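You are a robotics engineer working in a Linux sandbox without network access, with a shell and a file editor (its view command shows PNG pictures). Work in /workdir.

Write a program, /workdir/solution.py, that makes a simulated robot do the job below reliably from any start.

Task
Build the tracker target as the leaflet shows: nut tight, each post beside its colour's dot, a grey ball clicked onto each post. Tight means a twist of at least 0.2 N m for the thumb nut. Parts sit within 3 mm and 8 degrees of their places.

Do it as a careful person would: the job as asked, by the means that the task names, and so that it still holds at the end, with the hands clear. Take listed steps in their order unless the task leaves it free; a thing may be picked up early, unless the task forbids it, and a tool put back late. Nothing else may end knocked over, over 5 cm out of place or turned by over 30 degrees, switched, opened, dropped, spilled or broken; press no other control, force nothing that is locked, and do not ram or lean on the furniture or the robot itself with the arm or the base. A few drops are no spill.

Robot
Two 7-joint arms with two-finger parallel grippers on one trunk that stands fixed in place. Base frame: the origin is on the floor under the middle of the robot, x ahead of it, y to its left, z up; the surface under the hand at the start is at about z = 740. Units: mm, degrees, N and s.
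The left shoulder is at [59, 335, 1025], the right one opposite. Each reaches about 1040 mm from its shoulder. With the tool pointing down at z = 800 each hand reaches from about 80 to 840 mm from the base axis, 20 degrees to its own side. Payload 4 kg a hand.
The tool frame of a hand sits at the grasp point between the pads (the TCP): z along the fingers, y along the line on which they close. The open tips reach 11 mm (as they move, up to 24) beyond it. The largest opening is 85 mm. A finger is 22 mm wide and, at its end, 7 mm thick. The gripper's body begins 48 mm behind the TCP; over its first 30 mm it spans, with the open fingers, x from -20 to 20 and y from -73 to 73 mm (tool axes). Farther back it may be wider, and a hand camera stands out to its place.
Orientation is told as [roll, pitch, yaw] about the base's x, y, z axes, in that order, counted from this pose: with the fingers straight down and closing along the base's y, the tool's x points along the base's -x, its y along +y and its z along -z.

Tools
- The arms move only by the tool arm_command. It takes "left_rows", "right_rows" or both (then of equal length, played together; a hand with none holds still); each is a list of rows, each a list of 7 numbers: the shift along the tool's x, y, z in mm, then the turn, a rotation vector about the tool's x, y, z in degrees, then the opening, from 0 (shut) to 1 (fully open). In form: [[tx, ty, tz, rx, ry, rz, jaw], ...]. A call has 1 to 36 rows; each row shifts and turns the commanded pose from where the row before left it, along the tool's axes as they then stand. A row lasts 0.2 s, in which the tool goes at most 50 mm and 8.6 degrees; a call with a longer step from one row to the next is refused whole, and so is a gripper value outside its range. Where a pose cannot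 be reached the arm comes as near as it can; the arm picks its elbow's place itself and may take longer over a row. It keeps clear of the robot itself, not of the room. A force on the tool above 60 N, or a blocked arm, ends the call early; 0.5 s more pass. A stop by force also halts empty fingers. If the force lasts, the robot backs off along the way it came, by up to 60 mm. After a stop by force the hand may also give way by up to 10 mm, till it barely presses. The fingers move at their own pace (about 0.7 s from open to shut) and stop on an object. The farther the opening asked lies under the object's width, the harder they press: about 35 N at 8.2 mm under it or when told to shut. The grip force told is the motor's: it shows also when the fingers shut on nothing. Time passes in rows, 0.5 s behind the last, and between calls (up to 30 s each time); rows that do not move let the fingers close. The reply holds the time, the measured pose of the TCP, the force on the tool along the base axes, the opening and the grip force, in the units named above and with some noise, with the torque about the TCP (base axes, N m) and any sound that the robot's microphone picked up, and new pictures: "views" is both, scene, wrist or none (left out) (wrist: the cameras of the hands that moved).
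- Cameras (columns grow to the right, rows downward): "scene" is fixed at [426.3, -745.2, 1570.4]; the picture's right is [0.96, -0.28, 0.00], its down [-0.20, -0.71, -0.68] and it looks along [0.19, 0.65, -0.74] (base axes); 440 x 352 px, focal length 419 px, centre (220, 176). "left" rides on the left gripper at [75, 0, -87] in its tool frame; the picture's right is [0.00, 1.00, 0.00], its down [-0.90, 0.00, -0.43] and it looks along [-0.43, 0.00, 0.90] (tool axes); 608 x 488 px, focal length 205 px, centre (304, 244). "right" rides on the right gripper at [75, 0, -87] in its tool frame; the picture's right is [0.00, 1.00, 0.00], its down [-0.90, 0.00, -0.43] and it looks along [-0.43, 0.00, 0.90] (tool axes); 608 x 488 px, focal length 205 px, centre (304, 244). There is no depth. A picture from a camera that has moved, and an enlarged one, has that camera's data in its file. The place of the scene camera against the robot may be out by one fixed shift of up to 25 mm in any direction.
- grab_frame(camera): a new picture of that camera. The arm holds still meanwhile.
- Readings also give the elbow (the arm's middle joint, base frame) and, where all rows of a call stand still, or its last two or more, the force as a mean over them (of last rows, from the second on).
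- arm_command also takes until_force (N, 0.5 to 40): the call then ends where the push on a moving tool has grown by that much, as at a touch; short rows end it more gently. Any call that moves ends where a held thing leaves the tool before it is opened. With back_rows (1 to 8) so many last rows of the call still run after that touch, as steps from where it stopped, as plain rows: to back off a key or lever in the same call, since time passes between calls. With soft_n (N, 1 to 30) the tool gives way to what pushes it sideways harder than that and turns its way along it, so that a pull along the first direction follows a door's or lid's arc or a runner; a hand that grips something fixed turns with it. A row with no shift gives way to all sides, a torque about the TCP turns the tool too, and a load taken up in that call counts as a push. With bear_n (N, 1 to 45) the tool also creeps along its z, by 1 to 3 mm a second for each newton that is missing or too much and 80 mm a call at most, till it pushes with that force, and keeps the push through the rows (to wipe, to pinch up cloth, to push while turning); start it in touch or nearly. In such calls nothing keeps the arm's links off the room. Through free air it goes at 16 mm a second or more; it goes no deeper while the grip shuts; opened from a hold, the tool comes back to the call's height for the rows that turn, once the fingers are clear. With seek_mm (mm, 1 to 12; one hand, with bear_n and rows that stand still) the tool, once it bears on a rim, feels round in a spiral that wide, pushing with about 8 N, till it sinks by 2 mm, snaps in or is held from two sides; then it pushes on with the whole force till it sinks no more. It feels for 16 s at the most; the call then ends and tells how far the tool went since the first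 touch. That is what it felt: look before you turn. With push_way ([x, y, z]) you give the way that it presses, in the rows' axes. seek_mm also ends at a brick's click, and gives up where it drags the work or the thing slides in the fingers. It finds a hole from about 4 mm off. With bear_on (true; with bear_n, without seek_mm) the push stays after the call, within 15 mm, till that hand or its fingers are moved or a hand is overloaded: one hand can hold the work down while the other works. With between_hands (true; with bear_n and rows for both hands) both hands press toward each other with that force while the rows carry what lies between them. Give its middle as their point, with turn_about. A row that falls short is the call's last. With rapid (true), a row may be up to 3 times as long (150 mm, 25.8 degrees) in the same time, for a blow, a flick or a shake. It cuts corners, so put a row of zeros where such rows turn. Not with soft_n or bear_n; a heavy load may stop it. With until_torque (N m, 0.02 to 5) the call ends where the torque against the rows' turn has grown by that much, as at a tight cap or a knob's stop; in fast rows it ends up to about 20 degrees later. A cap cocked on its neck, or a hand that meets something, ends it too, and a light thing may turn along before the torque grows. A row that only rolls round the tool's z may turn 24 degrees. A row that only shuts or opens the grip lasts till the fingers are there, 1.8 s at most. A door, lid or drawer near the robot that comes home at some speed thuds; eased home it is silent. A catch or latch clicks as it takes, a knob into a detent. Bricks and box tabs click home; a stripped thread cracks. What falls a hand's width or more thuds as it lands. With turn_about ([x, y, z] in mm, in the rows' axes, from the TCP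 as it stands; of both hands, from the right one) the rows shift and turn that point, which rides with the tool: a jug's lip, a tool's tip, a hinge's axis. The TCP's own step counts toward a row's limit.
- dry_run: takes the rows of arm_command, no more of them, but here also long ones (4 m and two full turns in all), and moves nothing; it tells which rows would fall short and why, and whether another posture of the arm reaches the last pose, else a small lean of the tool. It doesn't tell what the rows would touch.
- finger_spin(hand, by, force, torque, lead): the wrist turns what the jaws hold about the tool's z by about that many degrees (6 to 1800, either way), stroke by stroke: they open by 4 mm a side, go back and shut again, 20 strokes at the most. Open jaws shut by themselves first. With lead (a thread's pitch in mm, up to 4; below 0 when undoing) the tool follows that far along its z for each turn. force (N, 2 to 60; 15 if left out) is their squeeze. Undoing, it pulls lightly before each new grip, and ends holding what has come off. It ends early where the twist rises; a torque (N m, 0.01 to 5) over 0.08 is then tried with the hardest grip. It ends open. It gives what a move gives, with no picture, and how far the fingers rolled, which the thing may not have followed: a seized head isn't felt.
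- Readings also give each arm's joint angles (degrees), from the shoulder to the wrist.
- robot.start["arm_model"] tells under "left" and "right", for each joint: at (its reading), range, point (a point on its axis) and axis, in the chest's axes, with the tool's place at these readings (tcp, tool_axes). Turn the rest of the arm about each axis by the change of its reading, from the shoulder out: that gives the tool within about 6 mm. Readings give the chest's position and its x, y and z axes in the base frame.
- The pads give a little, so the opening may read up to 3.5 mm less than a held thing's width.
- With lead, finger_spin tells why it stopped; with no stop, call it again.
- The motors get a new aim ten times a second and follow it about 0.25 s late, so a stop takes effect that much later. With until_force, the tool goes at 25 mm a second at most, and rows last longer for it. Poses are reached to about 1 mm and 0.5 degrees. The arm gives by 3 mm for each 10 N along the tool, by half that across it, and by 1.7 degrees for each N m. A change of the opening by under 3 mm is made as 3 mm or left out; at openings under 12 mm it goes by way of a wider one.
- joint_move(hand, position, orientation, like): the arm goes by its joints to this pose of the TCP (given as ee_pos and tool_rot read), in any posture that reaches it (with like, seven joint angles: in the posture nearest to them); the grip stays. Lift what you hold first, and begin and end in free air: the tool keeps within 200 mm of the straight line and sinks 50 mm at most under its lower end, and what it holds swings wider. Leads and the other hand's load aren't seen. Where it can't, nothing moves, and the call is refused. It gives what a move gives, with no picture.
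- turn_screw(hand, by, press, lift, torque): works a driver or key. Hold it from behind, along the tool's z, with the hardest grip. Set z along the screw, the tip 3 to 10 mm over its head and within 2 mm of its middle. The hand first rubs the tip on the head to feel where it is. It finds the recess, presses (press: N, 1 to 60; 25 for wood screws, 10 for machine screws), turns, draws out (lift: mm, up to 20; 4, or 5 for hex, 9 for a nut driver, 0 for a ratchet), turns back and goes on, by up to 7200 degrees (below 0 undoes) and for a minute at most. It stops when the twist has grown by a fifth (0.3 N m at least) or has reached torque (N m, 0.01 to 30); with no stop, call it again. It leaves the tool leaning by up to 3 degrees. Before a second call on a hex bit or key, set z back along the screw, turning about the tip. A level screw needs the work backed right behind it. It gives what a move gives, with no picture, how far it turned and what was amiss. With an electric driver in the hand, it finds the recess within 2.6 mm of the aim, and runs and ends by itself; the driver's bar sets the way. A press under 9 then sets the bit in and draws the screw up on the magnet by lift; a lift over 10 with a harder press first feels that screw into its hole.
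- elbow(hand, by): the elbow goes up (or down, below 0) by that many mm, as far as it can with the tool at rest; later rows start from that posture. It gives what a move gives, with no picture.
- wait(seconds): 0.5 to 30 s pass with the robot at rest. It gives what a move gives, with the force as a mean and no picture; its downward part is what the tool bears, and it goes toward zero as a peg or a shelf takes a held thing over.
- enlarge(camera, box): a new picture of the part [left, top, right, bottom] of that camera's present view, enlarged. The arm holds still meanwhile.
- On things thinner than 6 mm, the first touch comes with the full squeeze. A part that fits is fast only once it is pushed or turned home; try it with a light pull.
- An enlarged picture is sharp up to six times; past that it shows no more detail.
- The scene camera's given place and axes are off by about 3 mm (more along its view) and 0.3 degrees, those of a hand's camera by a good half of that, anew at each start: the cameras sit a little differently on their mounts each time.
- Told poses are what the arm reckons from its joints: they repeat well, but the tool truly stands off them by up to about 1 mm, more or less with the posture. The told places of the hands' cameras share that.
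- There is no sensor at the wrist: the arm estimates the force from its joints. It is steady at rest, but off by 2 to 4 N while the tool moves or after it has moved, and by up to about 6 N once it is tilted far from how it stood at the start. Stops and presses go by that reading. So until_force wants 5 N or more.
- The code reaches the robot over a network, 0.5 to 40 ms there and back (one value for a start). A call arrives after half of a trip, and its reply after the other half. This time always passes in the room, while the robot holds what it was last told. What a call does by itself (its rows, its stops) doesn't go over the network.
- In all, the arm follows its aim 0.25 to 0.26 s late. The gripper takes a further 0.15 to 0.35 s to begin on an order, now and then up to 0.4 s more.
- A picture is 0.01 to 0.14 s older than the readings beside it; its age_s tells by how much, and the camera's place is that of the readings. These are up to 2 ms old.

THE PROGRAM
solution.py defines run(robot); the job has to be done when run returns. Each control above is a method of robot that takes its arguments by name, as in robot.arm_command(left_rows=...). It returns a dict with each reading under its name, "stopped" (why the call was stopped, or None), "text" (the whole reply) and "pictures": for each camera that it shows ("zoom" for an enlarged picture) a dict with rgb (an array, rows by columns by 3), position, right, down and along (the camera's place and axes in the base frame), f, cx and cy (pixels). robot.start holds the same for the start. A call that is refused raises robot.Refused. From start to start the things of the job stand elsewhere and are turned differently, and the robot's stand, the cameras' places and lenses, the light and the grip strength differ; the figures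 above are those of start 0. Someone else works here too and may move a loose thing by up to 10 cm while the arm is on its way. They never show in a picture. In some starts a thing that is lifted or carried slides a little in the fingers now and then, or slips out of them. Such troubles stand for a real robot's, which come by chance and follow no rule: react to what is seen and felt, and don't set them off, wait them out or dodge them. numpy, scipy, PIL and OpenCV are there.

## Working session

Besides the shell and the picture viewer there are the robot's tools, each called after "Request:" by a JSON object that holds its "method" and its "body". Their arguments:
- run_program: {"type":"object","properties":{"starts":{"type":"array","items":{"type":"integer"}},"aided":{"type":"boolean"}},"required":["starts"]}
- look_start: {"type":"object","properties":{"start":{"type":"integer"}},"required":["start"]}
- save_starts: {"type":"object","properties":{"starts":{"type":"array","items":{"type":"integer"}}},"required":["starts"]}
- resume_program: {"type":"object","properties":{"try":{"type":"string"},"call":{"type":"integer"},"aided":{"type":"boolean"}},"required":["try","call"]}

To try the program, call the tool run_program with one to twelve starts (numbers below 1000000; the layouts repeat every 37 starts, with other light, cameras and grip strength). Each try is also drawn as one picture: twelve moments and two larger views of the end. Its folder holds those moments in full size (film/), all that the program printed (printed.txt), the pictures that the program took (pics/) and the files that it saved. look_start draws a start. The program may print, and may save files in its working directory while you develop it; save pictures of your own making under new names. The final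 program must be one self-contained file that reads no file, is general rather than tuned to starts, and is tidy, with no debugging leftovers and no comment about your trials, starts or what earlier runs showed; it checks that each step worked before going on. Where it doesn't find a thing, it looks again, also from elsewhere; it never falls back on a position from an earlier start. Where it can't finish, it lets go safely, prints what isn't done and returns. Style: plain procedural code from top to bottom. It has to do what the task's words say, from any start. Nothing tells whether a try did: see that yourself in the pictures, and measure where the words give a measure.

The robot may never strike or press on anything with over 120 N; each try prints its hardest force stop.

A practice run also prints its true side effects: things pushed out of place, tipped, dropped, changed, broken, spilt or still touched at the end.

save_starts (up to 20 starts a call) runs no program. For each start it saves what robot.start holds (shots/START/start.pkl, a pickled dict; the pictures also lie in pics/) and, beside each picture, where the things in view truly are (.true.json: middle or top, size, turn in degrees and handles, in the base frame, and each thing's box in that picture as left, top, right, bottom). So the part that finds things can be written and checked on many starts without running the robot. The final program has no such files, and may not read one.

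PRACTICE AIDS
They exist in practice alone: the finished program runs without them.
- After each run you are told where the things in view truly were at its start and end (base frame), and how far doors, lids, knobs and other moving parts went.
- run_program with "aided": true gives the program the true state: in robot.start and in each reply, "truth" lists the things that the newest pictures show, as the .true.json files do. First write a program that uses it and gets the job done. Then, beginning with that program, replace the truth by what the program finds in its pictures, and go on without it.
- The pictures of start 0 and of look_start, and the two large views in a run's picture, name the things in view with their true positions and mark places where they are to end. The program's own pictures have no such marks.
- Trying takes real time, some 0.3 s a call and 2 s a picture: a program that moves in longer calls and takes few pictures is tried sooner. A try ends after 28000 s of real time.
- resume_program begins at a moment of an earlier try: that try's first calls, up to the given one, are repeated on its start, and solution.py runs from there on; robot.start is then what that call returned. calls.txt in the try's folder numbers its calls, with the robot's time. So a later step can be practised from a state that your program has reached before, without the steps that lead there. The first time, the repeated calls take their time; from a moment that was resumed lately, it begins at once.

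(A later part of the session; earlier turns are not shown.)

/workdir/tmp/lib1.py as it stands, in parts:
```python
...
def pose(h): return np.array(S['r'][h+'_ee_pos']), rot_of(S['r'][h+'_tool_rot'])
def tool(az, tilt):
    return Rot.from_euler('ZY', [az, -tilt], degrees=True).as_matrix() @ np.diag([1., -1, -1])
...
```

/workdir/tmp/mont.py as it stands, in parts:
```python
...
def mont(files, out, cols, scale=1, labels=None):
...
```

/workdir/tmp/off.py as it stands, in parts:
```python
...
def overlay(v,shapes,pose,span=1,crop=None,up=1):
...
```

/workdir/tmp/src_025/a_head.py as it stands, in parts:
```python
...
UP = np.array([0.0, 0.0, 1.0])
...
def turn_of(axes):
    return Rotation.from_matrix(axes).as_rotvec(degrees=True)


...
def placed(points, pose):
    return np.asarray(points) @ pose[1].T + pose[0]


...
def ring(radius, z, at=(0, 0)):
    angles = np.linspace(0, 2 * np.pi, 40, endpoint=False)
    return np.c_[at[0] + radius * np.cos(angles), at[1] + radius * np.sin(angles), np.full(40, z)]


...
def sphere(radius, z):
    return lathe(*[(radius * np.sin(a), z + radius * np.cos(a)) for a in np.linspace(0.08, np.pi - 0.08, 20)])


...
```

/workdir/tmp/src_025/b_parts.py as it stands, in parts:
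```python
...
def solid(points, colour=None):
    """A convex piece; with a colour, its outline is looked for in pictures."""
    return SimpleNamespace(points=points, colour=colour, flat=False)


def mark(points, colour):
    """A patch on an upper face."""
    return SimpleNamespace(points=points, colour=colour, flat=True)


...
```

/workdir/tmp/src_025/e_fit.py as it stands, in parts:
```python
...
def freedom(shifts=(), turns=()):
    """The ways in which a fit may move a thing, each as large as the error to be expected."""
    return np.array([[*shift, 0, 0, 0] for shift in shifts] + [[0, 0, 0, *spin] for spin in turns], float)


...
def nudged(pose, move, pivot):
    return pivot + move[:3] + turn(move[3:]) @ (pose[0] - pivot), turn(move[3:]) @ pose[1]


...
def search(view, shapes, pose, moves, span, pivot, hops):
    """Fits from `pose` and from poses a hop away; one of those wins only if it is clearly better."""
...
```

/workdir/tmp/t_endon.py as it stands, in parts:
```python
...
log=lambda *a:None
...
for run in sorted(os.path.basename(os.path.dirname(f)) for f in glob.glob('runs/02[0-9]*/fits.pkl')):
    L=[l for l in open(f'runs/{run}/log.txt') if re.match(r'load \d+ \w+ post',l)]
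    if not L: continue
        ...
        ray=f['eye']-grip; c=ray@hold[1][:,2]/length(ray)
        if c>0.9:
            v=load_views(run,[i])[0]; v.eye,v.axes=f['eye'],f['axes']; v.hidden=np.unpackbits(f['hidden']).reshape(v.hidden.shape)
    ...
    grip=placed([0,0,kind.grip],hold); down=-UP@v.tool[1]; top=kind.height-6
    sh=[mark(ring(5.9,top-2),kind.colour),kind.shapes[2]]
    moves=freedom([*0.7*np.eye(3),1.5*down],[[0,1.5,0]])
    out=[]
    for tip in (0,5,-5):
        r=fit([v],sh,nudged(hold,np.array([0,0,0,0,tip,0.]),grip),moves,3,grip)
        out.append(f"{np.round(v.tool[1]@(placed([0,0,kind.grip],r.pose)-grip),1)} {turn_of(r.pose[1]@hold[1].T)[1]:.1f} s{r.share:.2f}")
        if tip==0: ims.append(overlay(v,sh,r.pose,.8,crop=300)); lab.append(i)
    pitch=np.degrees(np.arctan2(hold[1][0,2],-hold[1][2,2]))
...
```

View /workdir/tmp/a.png

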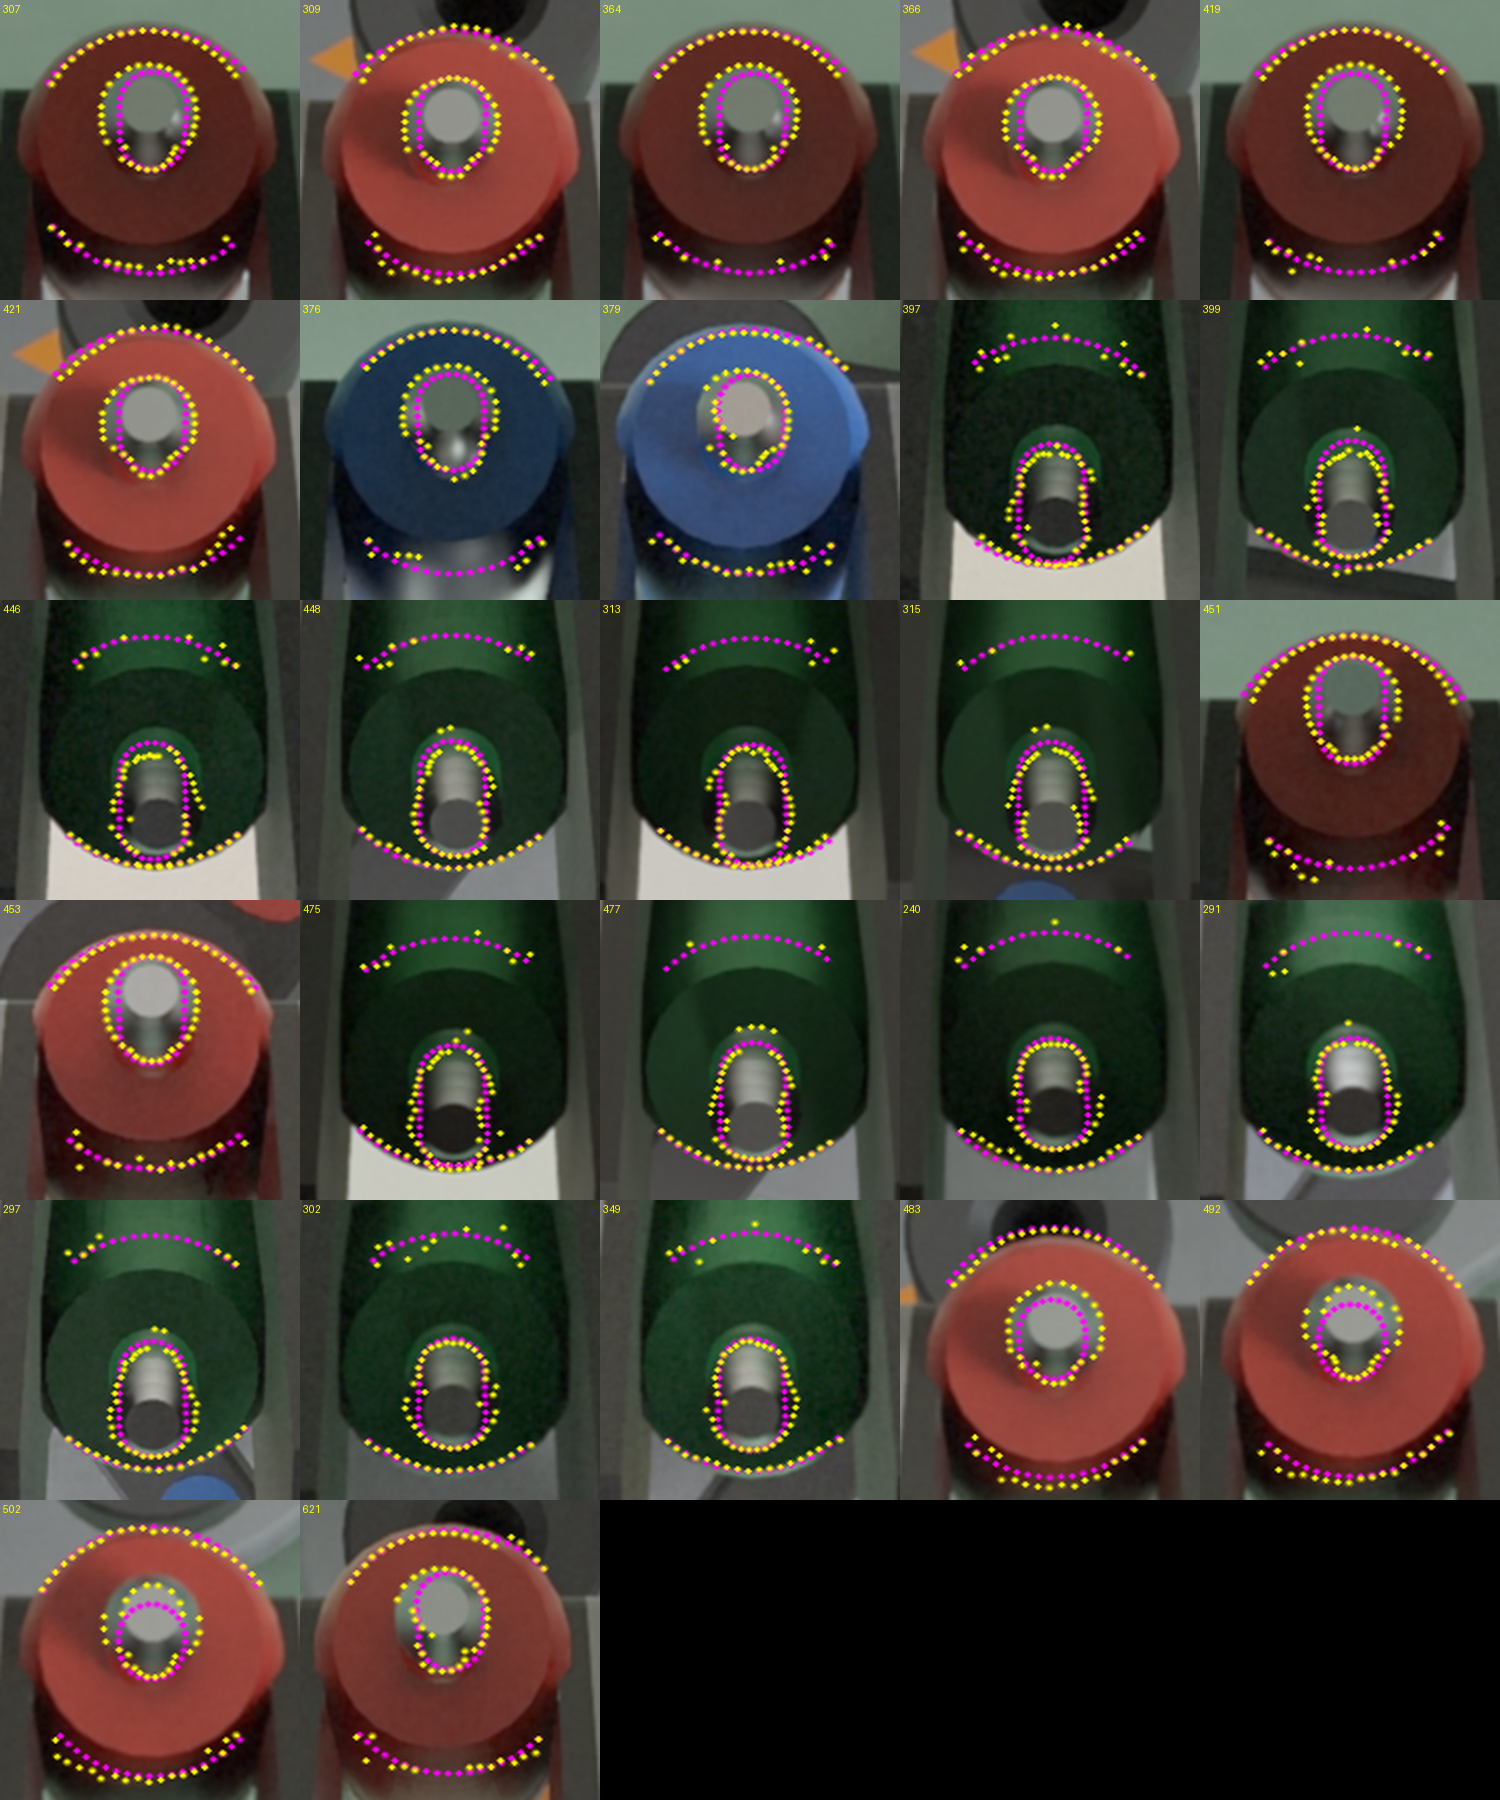

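```bash
cd /workdir; python - <<'E'
s=open('tmp/t_endon.py').read()
s=s.replace("if c>0.9:","if hold[1][0,2]>0.5:")
s=s.replace("sh=[mark(ring(5.9,top-2),kind.colour),kind.shapes[2]]","sh=[mark(ring(4.95,top),'any'),solid(sphere(2,top+4.3),'any')]")
s=s.replace("for tip in (0,5,-5):","hold=nudged(hold,np.array([0,0,0,0,np.degrees(np.arctan2(hold[1][0,2],-hold[1][2,2]))-(50 if run=='024_start8' else 45),0]),grip+8*hold[1][:,2])\n    grip=placed([0,0,kind.grip],hold)\n    for tip in (0,5,-5):")
s=s.replace("moves,3,grip)","moves,2,grip+8*hold[1][:,2])").replace("tip,0.]),grip)","tip,0.]),grip+8*hold[1][:,2])").replace("crop=300","crop=260")
open('tmp/t_endon2.py','w').write(s)
E
python tmp/t_endon2.py
```

```text
024_start16 291 red post 0.613 pitch 45.0 [-0.1  0.1  0.4] -0.8 s0.55 | [-0.1 -0.2 -0.4] 4.5 s0.48 | [-0.1  0.2  1.1] -4.0 s0.55
024_start16 307 red post 0.982 pitch 45.0 [ 1.2 -0.6 -0.1] -0.7 s0.89 | [ 0.7 -0.3 -0.9] 4.8 s0.83 | [ 1.4 -0.7  0.2] -2.4 s0.89
024_start16 309 red post 0.975 pitch 45.0 [-0.8  0.7  4.1] 1.4 s0.85 | [-0.5  0.5  5.9] 4.7 s0.92 | [-1.6  1.1  1.7] -5.0 s0.64
024_start16 364 red post 0.982 pitch 45.0 [ 1.3 -0.7 -0. ] -0.8 s0.89 | [ 0.7 -0.3 -0.9] 4.7 s0.83 | [ 1.4 -0.8  0.2] -2.5 s0.90
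024_start16 366 red post 0.976 pitch 45.0 [-0.8  0.6  3.8] 1.0 s0.87 | [-0.5  0.5  5.5] 4.2 s0.91 | [-1.3  0.9  1.3] -4.4 s0.72
024_start16 419 red post 0.982 pitch 45.0 [ 1.2 -0.6 -0.3] 1.3 s0.90 | [ 0.8 -0.4 -0.8] 4.7 s0.84 | [ 1.4 -0.7  0.3] -2.4 s0.89
024_start16 421 red post 0.976 pitch 45.0 [-0.6  0.6  3.8] 1.2 s0.91 | [-0.5  0.5  5.6] 4.3 s0.91 | [-1.   0.8  1.8] -3.1 s0.82
024_start5 359 blue post 0.549 pitch 45.0 [ 0.1 -0.   0.2] -0.1 s0.63 | [ 0.4 -0.3 -0.5] 4.1 s0.58 | [-0.2  0.4  0.5] -3.9 s0.57
024_start5 376 blue post 0.980 pitch 45.0 [ 1.1  0.3 -0.1] -0.6 s0.93 | [ 0.4 -0.1 -1. ] 4.8 s0.81 | [1.2 0.3 0.2] -1.8 s0.92
024_start5 379 blue post 0.977 pitch 45.0 [-0.6  0.2  4. ] 2.4 s0.84 | [-0.4  0.1  4.8] 4.4 s0.92 | [-0.7  0.3  2. ] -1.2 s0.92
024_start8 451 red post 0.956 pitch 50.0 [-0.1  0.7  0. ] -0.8 s0.91 | [-0.1 -0.2 -0.9] 3.7 s0.88 | [-0.1  0.9  0.3] -2.0 s0.90
024_start8 453 red post 0.956 pitch 50.0 [-0.3  0.1  1.4] -0.5 s0.92 | [ 0.6  0.6 -0.2] 3.8 s0.90 | [-0.6 -0.   1.6] -1.8 s0.91
025_start53 468 red post 0.612 pitch 45.0 [-0.2  0.   0.5] -1.5 s0.65 | [ 0.2 -0.2 -0.4] 4.2 s0.54 | [-0.4  0.2  0.8] -4.3 s0.63
025_start53 483 red post 0.996 pitch 45.0 [-1.1  0.5  4.3] 1.2 s0.76 | [-0.6  0.2  7.1] 5.6 s0.95 | [-1.7  0.9  1.7] -4.6 s0.59
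025_start53 492 red post 0.999 pitch 45.0 [-0.1 -0.4  5.9] 0.9 s0.93 | [ 0.2 -0.5  7.4] 3.8 s0.93 | [-0.5 -0.2  4.5] -2.1 s0.81
025_start53 502 red post 0.999 pitch 45.0 [ 0.  -0.2  6.1] 1.0 s0.89 | [ 0.5 -0.5  7.5] 3.9 s0.93 | [-0.8  0.3  3.6] -3.6 s0.65
025_start53 604 red post 0.587 pitch 45.0 [-0.2  0.7 -0.3] -0.1 s0.51 | [ 0.5  0.5 -0.7] 3.9 s0.44 | [-0.5  0.6  0.4] -5.3 s0.50
025_start53 621 red post 0.976 pitch 45.0 [-0.7 -0.4  3.9] -0.4 s0.91 | [0.1 0.4 2.6] 4.4 s0.76 | [-0.8 -0.5  3.9] -1.5 s0.91
```

View /workdir/tmp/a.png

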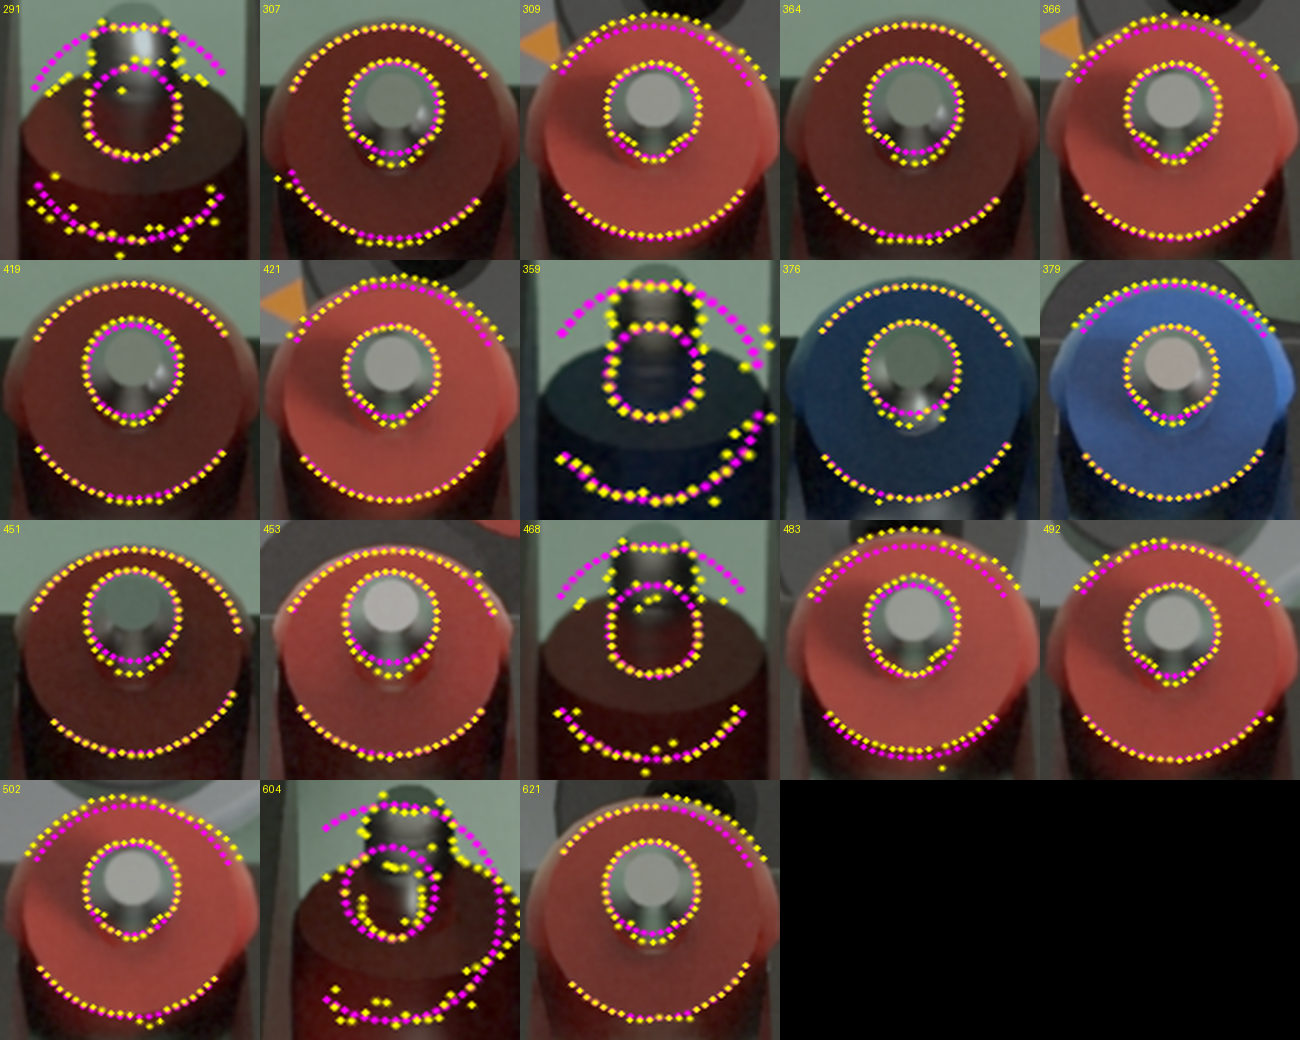

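```bash
cd /workdir; cat > tmp/t_endon3.py <<'E'
exec(open('tmp/t_endon.py').read().split("ims=[]")[0].replace("if c>0.9:","if hold[1][0,2]>0.5 and c>0.9:"))
ims=[];lab=[]
for run,i,kind,v,hold,c in C:
    grip=placed([0,0,kind.grip],hold); down=-UP@v.tool[1]
    if run.startswith('025'):
        if i in (492,502): continue
        l=[l for l in open(f'runs/{run}/log.txt') if l.startswith(f'load {i} ')][0]; d,t=[np.array(ast.literal_eval(x)) for x in re.findall(r'\[.*?\]',l)]
        hold=nudged(hold,np.r_[-d@v.tool[1],-t],grip); grip=placed([0,0,kind.grip],hold)
    sh=[solid(s.points,'any') for s in kind.shapes]
    out=[]
    for tu,tip in ((0,0),(1.5,0),(1.5,6),(1.5,-6)):
        moves=freedom([*0.7*np.eye(3),1.5*down],[[0,tu,0]])
        hops=[np.array([*slide*down,0,t,0]) for slide in (0,4,8) for t in ((0,8,-8) if tu else (0,)) if slide or t]
        r=search(v,sh,nudged(hold,np.array([0,0,0,0,tip,0.]),grip),moves,3,grip,hops)
        out.append(f"{np.round(v.tool[1]@(r.pose[0]-hold[0]),1)} {turn_of(r.pose[1]@hold[1].T)[1]:.1f} s{r.share:.2f}")
        if tu and tip==0: ims.append(overlay(v,sh,r.pose,.8,crop=260)); lab.append(i)
    print(i,' | '.join(out))
mont(ims,'tmp/a.png',6,1,lab)
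E
python tmp/t_endon3.py
```

```text
307 [-0.1  0.  -0. ] 0.0 s0.90 | [-0.1  0.  -0. ] 0.0 s0.90 | [ 0.3 -0.2 -0.1] 0.5 s0.88 | [-0.7  0.6 -1.7] 2.9 s0.85
309 [-0.   0.   0.2] 0.0 s0.86 | [-0.   0.  -0.2] -0.2 s0.87 | [ 5.  -3.  -0.9] 9.9 s0.87 | [-0.   0.1 -1.8] -1.2 s0.87
364 [-0.1  0.  -0. ] 0.0 s0.89 | [-0.1  0.  -0. ] 0.0 s0.90 | [ 0.3 -0.2 -0.1] 0.4 s0.90 | [-0.5  0.2 -1.4] 2.6 s0.83
366 [-0.   0.   0.2] 0.0 s0.84 | [-0.   0.  -0.1] -0.2 s0.85 | [ 5.1 -3.  -0.6] 10.1 s0.90 | [-0.   0.  -1.9] -1.1 s0.85
419 [-0.1  0.  -0. ] 0.0 s0.89 | [-0.1  0.  -0. ] 0.0 s0.89 | [ 0.3 -0.2 -0.1] 0.4 s0.90 | [-0.7  0.4 -1.6] 2.7 s0.85
421 [-0.   0.   0.1] 0.0 s0.84 | [ 0.  -0.2 -0.4] 0.2 s0.84 | [ 5.  -2.9 -0.1] 10.0 s0.86 | [-0.   0.1 -1.8] -1.1 s0.82
376 [-0.  0.  0.] 0.0 s0.88 | [0. 0. 0.] 0.0 s0.88 | [ 0.3  0.  -4.9] 5.5 s0.69 | [0.1 0.1 0. ] 0.0 s0.88
379 [-0.  -0.   0.1] 0.0 s0.91 | [-0.   0.   0.1] 0.0 s0.91 | [ 3.3 -2.   1. ] 4.5 s0.88 | [-0.   0.   0.5] 0.1 s0.91
451 [-0.  -0.1 -0. ] 0.0 s0.86 | [-0. -0. -0.] 0.1 s0.87 | [-0.   0.5 -0.1] 0.7 s0.88 | [ 0.  -0.6 -0. ] -0.4 s0.86
453 [ 0. -0. -0.] 0.0 s0.89 | [ 0. -0. -0.] 0.0 s0.89 | [ 0.  -0.  -0.5] -0.4 s0.91 | [-0.   0.   0.4] 0.3 s0.89
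483 [ 0.4 -0.3 -0.2] 0.0 s0.83 | [ 0.4 -0.3  0.3] 0.3 s0.82 | [ 4.5 -2.7  0.8] 8.9 s0.85 | [-0.1  0.  -1.3] -1.7 s0.79
621 [-0.5 -1.  -0.5] 0.0 s0.81 | [-0.5 -1.1 -1.1] -0.4 s0.84 | [ 3.6  2.9 -1.3] 9.3 s0.82 | [-0.7 -1.3 -2.8] -2.2 s0.82
```

View /workdir/tmp/a.png

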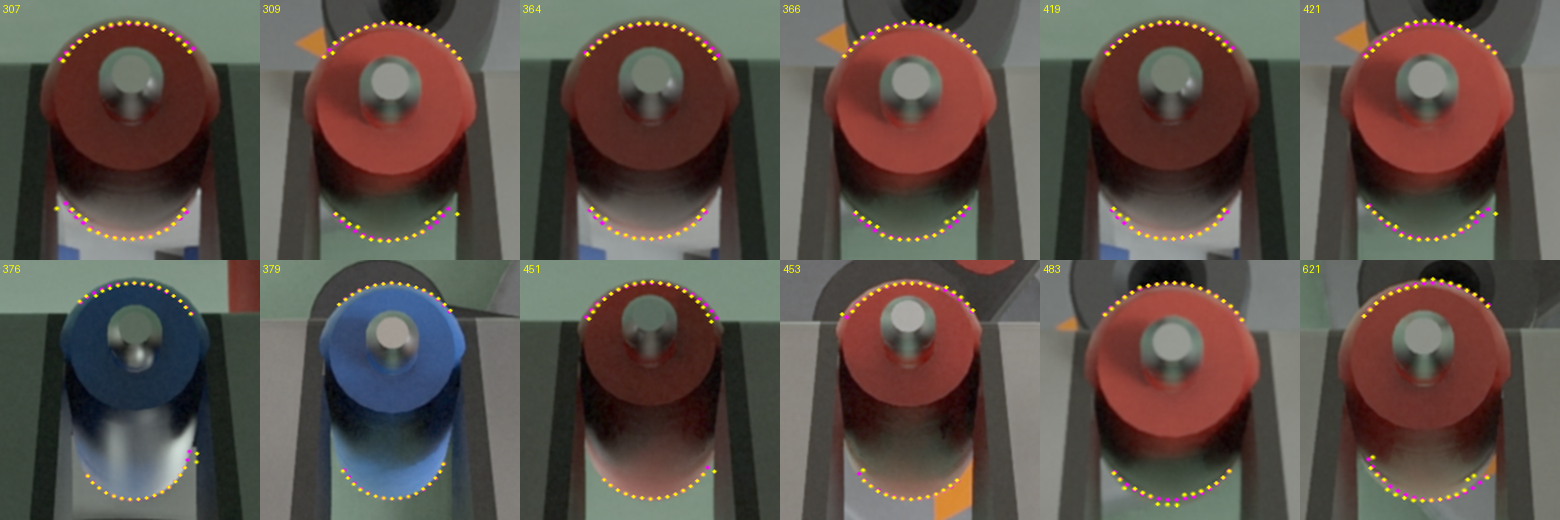

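```bash
cd /workdir; grep -n -B14 -A3 "TROUBLE" runs/025_start41/log.txt | grep -v "search" | cut -c1-330
```

```text
449-  386 arm_c r 935.5 [609.4, -68.7, 895.3] 30.0 -0.5 F [0.5, 1.0, -0.2] w 18.7 37.8 [52, 64, 76, 62, 119, -91, -143]  
450-  387 arm_c r 936.6 [608.4, -69.1, 895.3] 29.5 -0.8 F [0.1, -1.1, 0.1] w 18.7 38.1 [52, 64, 77, 62, 119, -91, -143]  
451-over [-0.42, -0.28, 9.02]
452-  388 arm_c r 938.5 [609.0, -69.1, 888.0] 29.5 -0.8 F [0.0, -0.4, 2.8] w 18.7 38.3 [52, 64, 76, 62, 119, -91, -143] {'until_force': 7} ["STOP:stopped in row 7 (right hand): the force on the tool changed by as much as was asked; the commanded pose now lies on the row's line, as far along as the tool got"]
453-down [0.18, -0.28, 1.72]
454-  389 arm_c r 940.8 [609.0, -68.9, 886.8] 29.5 -0.3 F [-0.3, -0.4, 3.0] w 18.7 37.9 [53, 64, 76, 63, 118, -90, -143] {'until_force': 18} ["STOP:stopped in row 9 (right hand): the force on the tool changed by as much as was asked; the commanded pose now lies on the row's line, as far along as the tool got", 'heard: snap']
455-  390 arm_c r 943.3 [608.5, -69.4, 886.6] 29.6 -0.7 F [0.1, 0.6, 1.9] w 31.0 0.1 [53, 64, 76, 63, 119, -90, -143]  
456-  391 arm_c r 944.4 [609.2, -69.6, 906.5] 29.6 -0.7 F [0.3, -0.5, 0.3] w 31.0 0.0 [52, 63, 76, 61, 120, -92, -144]  
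457-  392 arm_c r 946.1 [608.4, -69.1, 941.7] 29.6 -0.7 F [-0.1, 0.5, 0.3] w 31.0 0.1 [51, 60, 77, 57, 121, -96, -146]  
459-measure 393 0.96 74.92 [-0.5, -0.66, 0.0] [0.0, 0.0, 0.0]
460-PLAN ball on the red post on the bar [426.8, -168.86, 740.0] left 0.01 -60 5 True [523.71, 12.79, 861.0]
461-  394 arm_c r 951.5 [502.2, -366.0, 966.4] 13.6 -0.2 F [0.8, 1.4, -0.2] w 31.0 0.0 [42, 47, 88, 94, 133, -85, -116]  
462-  395 arm_c r 956.2 [330.8, -479.6, 984.2] 0.1 -0.4 F [0.6, -0.2, -0.2] w 31.0 0.0 [39, 35, 105, 115, 145, -77, -102]  
463:TROUBLE joint_move was refused (it found no way there; nothing moved)
464-  397 arm_c r 958.1 [330.8, -479.6, 984.2] 0.1 -0.4 F [0.7, -0.1, -0.2] w 31.0 0.1 [39, 35, 105, 115, 145, -77, -102]  
465-  398 joint r 969.9 [330.3, -479.7, 984.6] -0.2 0.1 F [0.1, -0.2, 0.8] w 31.0 0.1 [-42, 4, -14, 113, 1, 61, 27]  
466-  399 arm_c r 971.2 [330.0, -480.0, 979.7] -0.2 0.1 F [1.4, -1.3, 2.0] w 31.0 0.0 [-42, 5, -14, 114, 1, 60, 27]  
```

```bash
cd /workdir; for r in 38 40 41 43 48 53; do echo $r $(grep -c " joint " runs/025_start$r/log.txt) $(grep -E "^ +[0-9]+ " runs/025_start$r/log.txt | python -c "
import sys,re
n=0;first=None
for l in sys.stdin:
    m=re.search(r'\[(-?\d+), (-?\d+), (-?\d+), (-?\d+), (-?\d+), (-?\d+), (-?\d+)\]',l)
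    if m and int(m.group(6))<0: n+=1; first=first or l.split()[0]
print('flipped',n,first)"); done; grep -B2 " joint " runs/025_start4[138]/log.txt | cut -c1-150 | grep -v "^--" | sed -n 1,60p
```

```text
38 2 flipped 6 41
40 6 flipped 6 42
41 5 flipped 146 39
43 4 flipped 0 None
48 4 flipped 20 41
53 7 flipped 44 47
runs/025_start41/log.txt:  1 joint l 6.8 [330.1, 480.0, 980.3] -0.2 -0.2 F [-1.3, -2.4, 2.0] w 85.3 0.0 [-46, 5, -19, 113, 2, 60, 26]  
runs/025_start41/log.txt:  2 joint r 13.3 [330.0, -480.0, 979.9] 0.0 0.1 F [0.7, -0.5, 0.4] w 85.3 0.1 [-47, 5, -20, 114, 2, 60, 26]  
runs/025_start41/log.txt-  151 arm_c r 502.8 [575.4, 6.0, 865.0] 78.9 -1.0 F [0.5, 0.0, 1.4] w 25.2 22.5 [57, 61, 63, 61, 128, -83, -106]  
runs/025_start41/log.txt-grip 22.5
runs/025_start41/log.txt:  152 arm_c r 508.9 [574.6, 5.4, 864.9] 1.1 -0.4 F [-0.6, -1.0, -0.2] w 25.9 22.4 [60, 81, 105, 62, 91, -108, -175]  ['right 
runs/025_start41/log.txt-TROUBLE joint_move was refused (it found no way there; nothing moved)
runs/025_start41/log.txt-  397 arm_c r 958.1 [330.8, -479.6, 984.2] 0.1 -0.4 F [0.7, -0.1, -0.2] w 31.0 0.1 [39, 35, 105, 115, 145, -77, -102]  
runs/025_start41/log.txt:  398 joint r 969.9 [330.3, -479.7, 984.6] -0.2 0.1 F [0.1, -0.2, 0.8] w 31.0 0.1 [-42, 4, -14, 113, 1, 61, 27]  
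runs/025_start41/log.txt-  492 arm_c r 1166.2 [486.9, -310.5, 976.6] -0.0 4.9 F [-0.7, 0.3, 0.6] w 31.7 0.0 [2, 16, 0, 100, 0, 58, -3]  
runs/025_start41/log.txt-  493 arm_c r 1171.3 [329.3, -479.2, 988.6] 0.0 -0.8 F [2.1, -0.3, 1.3] w 31.7 0.0 [-19, 4, 9, 113, 0, 62, 29]  
runs/025_start41/log.txt:  494 joint r 1173.2 [330.2, -480.3, 988.1] -0.1 -0.2 F [-0.4, -0.7, 0.4] w 31.7 0.1 [-39, 4, -11, 113, 1, 62, 27]  
runs/025_start43/log.txt:  1 joint l 6.8 [329.9, 480.1, 980.4] 0.2 0.1 F [0.9, -0.8, 1.6] w 85.1 0.1 [-41, 5, -12, 114, 1, 60, 27]  
runs/025_start43/log.txt:  2 joint r 13.2 [330.2, -479.9, 980.3] 0.1 -0.2 F [-1.8, -1.2, -0.2] w 85.1 0.0 [-48, 5, -20, 113, 2, 60, 26]  
runs/025_start43/log.txt-  128 arm_c l 259.8 [553.6, 548.5, 993.1] -0.0 16.3 F [0.5, -1.4, -0.5] w 85.1 0.0 [-23, 23, 6, 88, -12, 54, 35]  
runs/025_start43/log.txt-  130 arm_c l 263.2 [633.7, 548.7, 994.0] -0.1 32.2 F [0.0, 1.2, 0.6] w 84.9 0.0 [-28, 26, -1, 91, -24, 35, 44]  
runs/025_start43/log.txt:  131 joint l 264.2 [634.7, 550.2, 993.6] -0.0 32.1 F [0.7, -1.6, 0.4] w 84.9 0.1 [-33, 26, -7, 91, -19, 35, 40]  
runs/025_start43/log.txt-  311 arm_c l 795.1 [591.1, 311.6, 947.4] -13.9 9.6 F [0.2, -0.4, 1.0] w 23.7 0.0 [1, 28, 1, 88, -3, 53, 15]  
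runs/025_start43/log.txt-  312 arm_c l 801.2 [333.6, 481.3, 981.4] -0.4 -0.2 F [0.3, -0.5, 1.5] w 23.7 0.0 [-19, 5, 10, 114, 0, 61, 30]  
runs/025_start43/log.txt:  313 joint l 803.1 [329.8, 479.8, 981.7] 0.1 -0.3 F [1.5, -1.4, 0.0] w 23.7 0.1 [-43, 5, -15, 113, 1, 61, 26]  
runs/025_start48/log.txt:  1 joint l 6.8 [330.0, 480.1, 979.7] -0.2 -0.2 F [1.5, -0.4, -0.3] w 85.3 0.0 [-47, 5, -20, 114, 2, 60, 26]  
runs/025_start48/log.txt:  2 joint r 13.2 [330.1, -479.7, 979.8] 0.0 -0.2 F [1.1, 0.4, 0.2] w 85.3 0.1 [-42, 5, -14, 114, 1, 60, 27]  
runs/025_start48/log.txt-  477 arm_c l 1186.7 [499.6, 222.8, 899.7] -25.3 2.6 F [0.3, -0.7, -0.3] w 31.3 0.1 [29, 27, 23, 101, -14, 51, 25]  
runs/025_start48/log.txt-  478 arm_c l 1192.4 [444.1, -88.5, 829.5] -45.5 5.0 F [-1.1, -1.6, 1.4] w 31.3 0.0 [56, 44, 15, 84, -14, 48, 9]  
runs/025_start48/log.txt:  479 joint l 1193.7 [447.3, -87.7, 829.2] -45.0 4.9 F [-0.9, -0.8, -1.2] w 31.3 0.1 [49, 44, 4, 83, -4, 48, 1]  
runs/025_start48/log.txt-  530 arm_c r 1280.8 [488.2, -311.4, 974.4] 0.2 4.9 F [1.7, 1.4, 0.2] w 31.5 0.0 [6, 17, 4, 100, -1, 57, 0]  
runs/025_start48/log.txt-  531 arm_c r 1285.9 [330.9, -480.6, 984.2] 0.2 -0.4 F [2.4, 0.2, 0.7] w 31.5 0.0 [-15, 4, 14, 114, 0, 61, 30]  
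runs/025_start48/log.txt:  532 joint r 1288.0 [330.1, -480.1, 983.7] 0.1 -0.1 F [2.0, -0.2, -0.6] w 31.5 0.1 [-42, 5, -13, 113, 1, 61, 28]  
```

```bash
cd /workdir; grep -E "^ +(3[0-9]|4[0-2]) " runs/025_start41/log.txt | cut -c1-140; sed -n '/^  143 /,/^  172 /p' runs/025_start41/log.txt | grep -v search | cut -c1-300;  grep -E "^ +(3[5-9]|4[0-9]) " runs/025_start38/log.txt | cut -c1-140
```

```text
  30 arm_c r 37.2 [429.7, -240.1, 975.0] -0.1 0.0 F [-0.1, -0.1, -0.9] w 85.3 0.0 [2, 14, -13, 103, 3, 62, -17]  
  32 arm_c r 39.6 [430.3, -0.1, 974.9] -0.1 -0.0 F [0.6, -0.6, 1.3] w 85.3 0.1 [30, 30, -18, 81, 9, 70, -49]  
  34 arm_c r 41.3 [530.4, 0.1, 975.3] -0.1 15.8 F [-2.0, -0.3, -1.1] w 85.3 0.0 [32, 31, -12, 80, 20, 58, -52]  
  37 arm_c r 42.9 [609.7, 0.8, 974.9] 0.0 31.9 F [-1.9, 1.1, 0.8] w 85.3 0.2 [38, 32, -3, 83, 33, 43, -61]  
  39 arm_c r 73.5 [429.2, 152.0, 822.1] 60.1 40.1 F [-0.2, -0.3, 1.0] w 33.5 0.0 [61, 41, 18, 114, 49, -23, -45]  
  42 arm_c r 75.0 [430.3, 152.0, 797.1] 60.1 40.1 F [-0.4, 1.1, 1.0] w 33.5 0.0 [63, 45, 21, 114, 45, -27, -43]  
  143 arm_c r 297.2 [575.3, 4.2, 889.7] 29.8 0.6 F [-0.3, -0.9, 0.4] w 25.6 37.5 [53, 54, 48, 62, 141, -77, -160]  
  144 arm_c r 298.7 [575.8, 4.4, 879.2] 29.8 0.6 F [0.7, -0.2, 0.1] w 25.6 37.6 [53, 54, 47, 63, 141, -76, -160]  
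  145 arm_c r 299.8 [574.9, 4.6, 879.1] 30.4 0.6 F [-0.6, -0.1, -1.4] w 25.6 38.3 [53, 54, 47, 63, 141, -76, -160]  
over [-0.26, -0.31, 14.34]
  146 arm_c r 301.4 [574.9, 4.9, 871.5] 30.4 0.6 F [0.6, 0.2, 2.5] w 25.6 37.6 [53, 55, 47, 63, 140, -75, -159] {'until_force': 7} ["STOP:stopped in row 5 (right hand): the force on the tool changed by as much as was asked; the commanded pose now lies on the row's line, as far along as the tool got"
down [-0.26, -0.01, 6.74]
  147 finge r 360.3 [575.6, 5.7, 868.4] 30.1 0.3 F [0.1, 0.5, -0.4] w 38.2 0.1 [59, 62, 67, 63, 124, -84, -152] {'by': 1500, 'force': 15, 'torque': 0.2, 'lead': 0.75} ['fingers rolled: 720.0', 'strokes: 5']
  148 finge r 432.4 [574.8, 5.3, 866.2] 29.6 -0.6 F [1.0, 0.2, -1.0] w 36.0 0.0 [58, 64, 69, 62, 122, -86, -152] {'by': 1500, 'force': 15, 'torque': 0.2, 'lead': 0.75} ['fingers rolled: 900.0', 'strokes: 6']
  149 finge r 496.4 [575.1, 5.7, 865.1] 176.6 0.4 F [-0.5, 0.2, 1.2] w 36.4 0.0 [52, 56, 45, 61, 142, -76, -15] {'by': 1500, 'force': 15, 'torque': 0.2, 'lead': 0.75} ['STOP:the twist at the wrist rose to the torque asked for', 'fingers rolled: 553.0', 'strokes: 6']
  150 arm_c r 500.3 [575.2, 6.1, 864.9] 78.8 -1.0 F [0.5, 0.6, 0.6] w 39.2 0.2 [57, 61, 63, 61, 128, -83, -106]  
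  151 arm_c r 502.8 [575.4, 6.0, 865.0] 78.9 -1.0 F [0.5, 0.0, 1.4] w 25.2 22.5 [57, 61, 63, 61, 128, -83, -106]  
grip 22.5
  152 arm_c r 508.9 [574.6, 5.4, 864.9] 1.1 -0.4 F [-0.6, -1.0, -0.2] w 25.9 22.4 [60, 81, 105, 62, 91, -108, -175]  ['right hand out of reach, approached as far as the arm can: row 28 (row 28: joint 7 at its end (1 is at the shoulder); short by 0.0 mm and 3.0 degrees)']
  153 arm_c r 511.2 [574.6, 5.5, 864.9] 1.1 -0.5 F [-0.3, -0.6, 0.3] w 38.2 0.0 [60, 81, 105, 62, 91, -108, -175]  
twist None
  154 arm_c r 513.9 [575.1, 5.7, 865.6] 56.4 -0.9 F [0.2, -1.5, 0.1] w 38.2 0.0 [61, 76, 96, 62, 99, -102, -120]  
  155 arm_c r 516.4 [575.0, 5.8, 865.6] 56.4 -0.9 F [0.2, -1.5, 0.5] w 25.9 22.5 [61, 76, 96, 62, 99, -102, -120]  
grip 22.5
  156 arm_c r 520.7 [575.1, 5.5, 865.5] 28.5 -0.6 F [0.3, -0.7, -0.3] w 24.1 20.5 [61, 77, 97, 62, 98, -102, -148] {'until_torque': 0.2} ['STOP:stopped in row 11 (right hand): the torque grew by the amount asked; the commanded pose is now the measured one']
  157 arm_c r 522.8 [575.1, 5.6, 865.5] 29.0 -0.6 F [-0.1, -0.9, -0.3] w 38.5 0.0 [61, 77, 97, 62, 98, -102, -147]  
twist stopped in row 11 (right hand): the torque grew by the amount asked; the commanded pose is now the measured one
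  158 arm_c r 524.7 [575.0, 5.2, 865.0] 55.8 -0.7 F [-0.6, -0.6, -0.1] w 38.5 0.1 [61, 76, 96, 62, 99, -102, -121]  
  159 arm_c r 527.0 [575.0, 5.3, 865.0] 55.9 -0.7 F [-0.5, -0.5, -0.3] w 25.9 24.5 [61, 76, 96, 62, 99, -102, -120]  
grip 24.5
  160 arm_c r 527.9 [575.0, 5.3, 865.0] 55.1 -0.7 F [0.4, -0.2, 0.3] w 25.9 24.1 [61, 76, 96, 62, 99, -102, -121] {'until_torque': 0.2} ['STOP:stopped in row 2 (right hand): the torque grew by the amount asked; the commanded pose is now the measured one']
  161 arm_c r 530.2 [575.0, 5.3, 865.0] 55.1 -0.7 F [0.8, -0.5, 0.2] w 38.2 0.0 [61, 76, 96, 62, 99, -102, -121]  
twist stopped in row 2 (right hand): the torque grew by the amount asked; the commanded pose is now the measured one
  162 arm_c r 532.1 [575.0, 5.3, 865.0] 55.1 -0.7 F [0.8, -0.3, 0.2] w 38.2 0.0 [61, 76, 96, 62, 99, -102, -121]  
  163 arm_c r 533.2 [574.9, 5.2, 885.4] 55.0 -0.7 F [0.5, -0.8, -1.1] w 38.2 0.0 [60, 73, 93, 61, 103, -101, -122]  
  164 arm_c r 534.9 [575.0, 5.2, 920.3] 55.1 -0.7 F [0.6, -0.1, -0.7] w 38.2 0.0 [59, 69, 93, 57, 106, -103, -124]  
measure 165 0.73 77.6 [-0.74, -0.25, 0.0] [0.0, 0.0, 0.0]
  166 arm_c r 539.9 [505.4, 6.1, 965.3] 0.1 12.2 F [0.3, 1.0, -0.4] w 38.2 0.1 [79, 68, 107, 82, 108, -96, -170]  
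measure 167 0.92 378.37 [-0.58, -0.15, 0.0] [0.0, 0.0, 0.07]
target [0.0, -0.0, 0.0] [0.0, 0.0, 0.07]
  168 arm_c r 542.1 [505.4, 6.1, 965.3] 0.1 12.2 F [0.3, 0.8, -0.4] w 38.2 0.0 [79, 68, 107, 82, 108, -96, -170]  
measure 169 0.86 181.82 [-0.22, -0.11, 0.0] [0.0, 0.0, -0.4]
PLAN red post on the star [624.72, 167.72, 740.0] left 0.0 -15 5 True [539.04, 83.95, 780.0]
  170 arm_c r 547.9 [488.4, -311.2, 972.5] 0.2 5.6 F [1.2, 0.4, 0.5] w 38.2 0.1 [53, 56, 106, 102, 121, -93, -123]  
  171 arm_c r 553.0 [331.4, -480.3, 980.3] 0.4 -0.1 F [-0.1, -0.6, -0.8] w 38.2 0.1 [35, 43, 110, 115, 139, -84, -93]  
  172 arm_c l 558.0 [523.2, 356.8, 902.1] -8.4 2.6 F [-2.2, -2.7, 1.1] w 24.1 0.1 [6, 28, 14, 98, -9, 51, 20]  
  37 arm_c r 43.4 [609.5, 0.5, 975.1] 0.2 32.0 F [2.4, 0.8, -1.3] w 85.0 0.1 [41, 32, 2, 84, 29, 41, -58]  
  39 arm_c r 70.4 [535.8, -312.0, 966.4] 0.1 14.6 F [1.3, 2.8, 0.4] w 85.0 0.1 [-5, 18, -10, 102, 5, 44, -7]  
  40 arm_c r 75.7 [330.2, -480.2, 980.8] 0.0 -0.2 F [0.7, 0.3, -0.2] w 85.0 0.0 [-30, 4, -1, 114, 0, 60, 28]  
  41 arm_c l 83.3 [513.0, 310.0, 823.3] 15.1 34.9 F [1.5, -0.3, 1.2] w 34.3 0.0 [30, 32, 24, 136, -10, -18, -18]  
  44 arm_c l 84.8 [513.5, 308.9, 798.0] 15.1 34.9 F [2.2, -1.2, 0.6] w 34.3 0.0 [28, 37, 21, 136, -10, -23, -20]  
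  45 arm_c l 87.1 [513.0, 309.0, 767.7] 15.1 35.0 F [0.8, -2.3, 0.8] w 34.3 0.1 [26, 43, 18, 137, -9, -29, -22] {'until_force': 8} 
  46 arm_c l 89.4 [513.0, 309.0, 767.7] 15.1 35.0 F [0.9, -2.3, 0.7] w 21.8 22.4 [26, 43, 18, 137, -9, -29, -22]  
  47 arm_c l 90.8 [513.2, 309.2, 782.1] 15.1 35.0 F [1.7, 0.9, -0.6] w 21.8 22.4 [27, 40, 19, 137, -9, -27, -21]  
  48 arm_c l 92.7 [512.6, 309.2, 823.0] 15.1 34.9 F [1.3, -0.2, -1.1] w 21.8 22.8 [30, 32, 23, 136, -11, -18, -17]  
  49 arm_c l 99.5 [645.9, -37.3, 891.4] -15.1 35.1 F [1.3, -0.3, 0.5] w 21.8 23.1 [52, 42, 24, 88, -10, 19, -14]  
```

```bash
cd /workdir; cat > tmp/t_grip.py <<'E'
import sys,re,glob
for f in sorted(sum([glob.glob(f'/workdir/runs/{r}*/log.txt') for r in sys.argv[1:]],[])):
    L=open(f).read().split('\n'); idx=[i for i,l in enumerate(L) if ' finge ' in l]
    if not idx: continue
    calls=lambda i:[l for l in L[:i] if re.match(r' +\d+ ',l)]
    w,F=map(float,re.search(r' w ([\d.]+) ([\d.]+)',calls(idx[0])[-1]).groups())
    out=[]
    for i,l in enumerate(L):
        if l.startswith('grip'):
            a=L[i-1]; b=L[i+1]; h=lambda s:float(re.search(r'\] (-?[\d.]+) (-?[\d.]+) F',s).group(1))
            out.append(f"w{re.search(r' w ([0-9.]+)',a).group(1)} F{l.split()[1]} turn{(h(a)-h(b))%360:.0f}{'*' if 'torque grew' in b else ''}")
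    print(f.split('/')[-2],f'full {F} w {w} depth {8.2*32/F:.1f} spins {len(idx)}',' | '.join(out))
E
python tmp/t_grip.py 02
```

```text
Traceback (most recent call last):
  File "/workdir/tmp/t_grip.py", line 6, in <module>
    w,F=map(float,re.search(r' w ([\d.]+) ([\d.]+)',calls(idx[0])[-1]).groups())
                                                    ~~~~~~~~~~~~~^^^^
IndexError: list index out of range
```

```bash
cd /workdir; python tmp/t_grip.py 023 024 025
```

```text
023_start2 full 27.2 w 24.1 depth 9.6 spins 1 w26.0 F22.7 turn90 | w25.6 F21.7 turn5* | w25.2 F23.2 turn3*
024_start16 full 40.8 w 24.1 depth 6.4 spins 3 w25.6 F40.1 turn90 | w25.6 F39.9 turn0* | w25.6 F40.3 turn1*
024_start5 full 24.0 w 24.0 depth 10.9 spins 3 w25.9 F23.2 turn90 | w25.3 F24.1 turn8* | w25.3 F23.4 turn8*
024_start8 full 30.0 w 24.1 depth 8.7 spins 3 w25.5 F27.6 turn90 | w25.2 F24.8 turn8* | w25.2 F26.6 turn7*
025_start38 full 22.9 w 24.6 depth 11.5 spins 3 w26.1 F22.9 turn89 | w25.7 F22.6 turn13* | w25.7 F22.6 turn14*
025_start40 full 37.7 w 24.0 depth 7.0 spins 3 w25.7 F37.4 turn90 | w25.9 F36.9 turn24* | w25.9 F37.5 turn24*
025_start41 full 37.6 w 25.6 depth 7.0 spins 3 w25.2 F22.5 turn78 | w25.9 F22.5 turn28* | w25.9 F24.5 turn1*
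025_start43 full 20.7 w 25.5 depth 12.7 spins 3 w24.4 F20.7 turn90 | w25.3 F20.8 turn1* | w25.3 F21.1 turn1*
025_start48 full 44.9 w 26.0 depth 5.8 spins 3 w23.9 F17.6 turn90 | w25.6 F22.1 turn1* | w25.6 F21.9 turn0*
025_start53 full 32.7 w 24.0 depth 8.0 spins 3 w26.0 F28.5 turn90 | w26.0 F29.8 turn1* | w26.0 F29.3 turn1*
```

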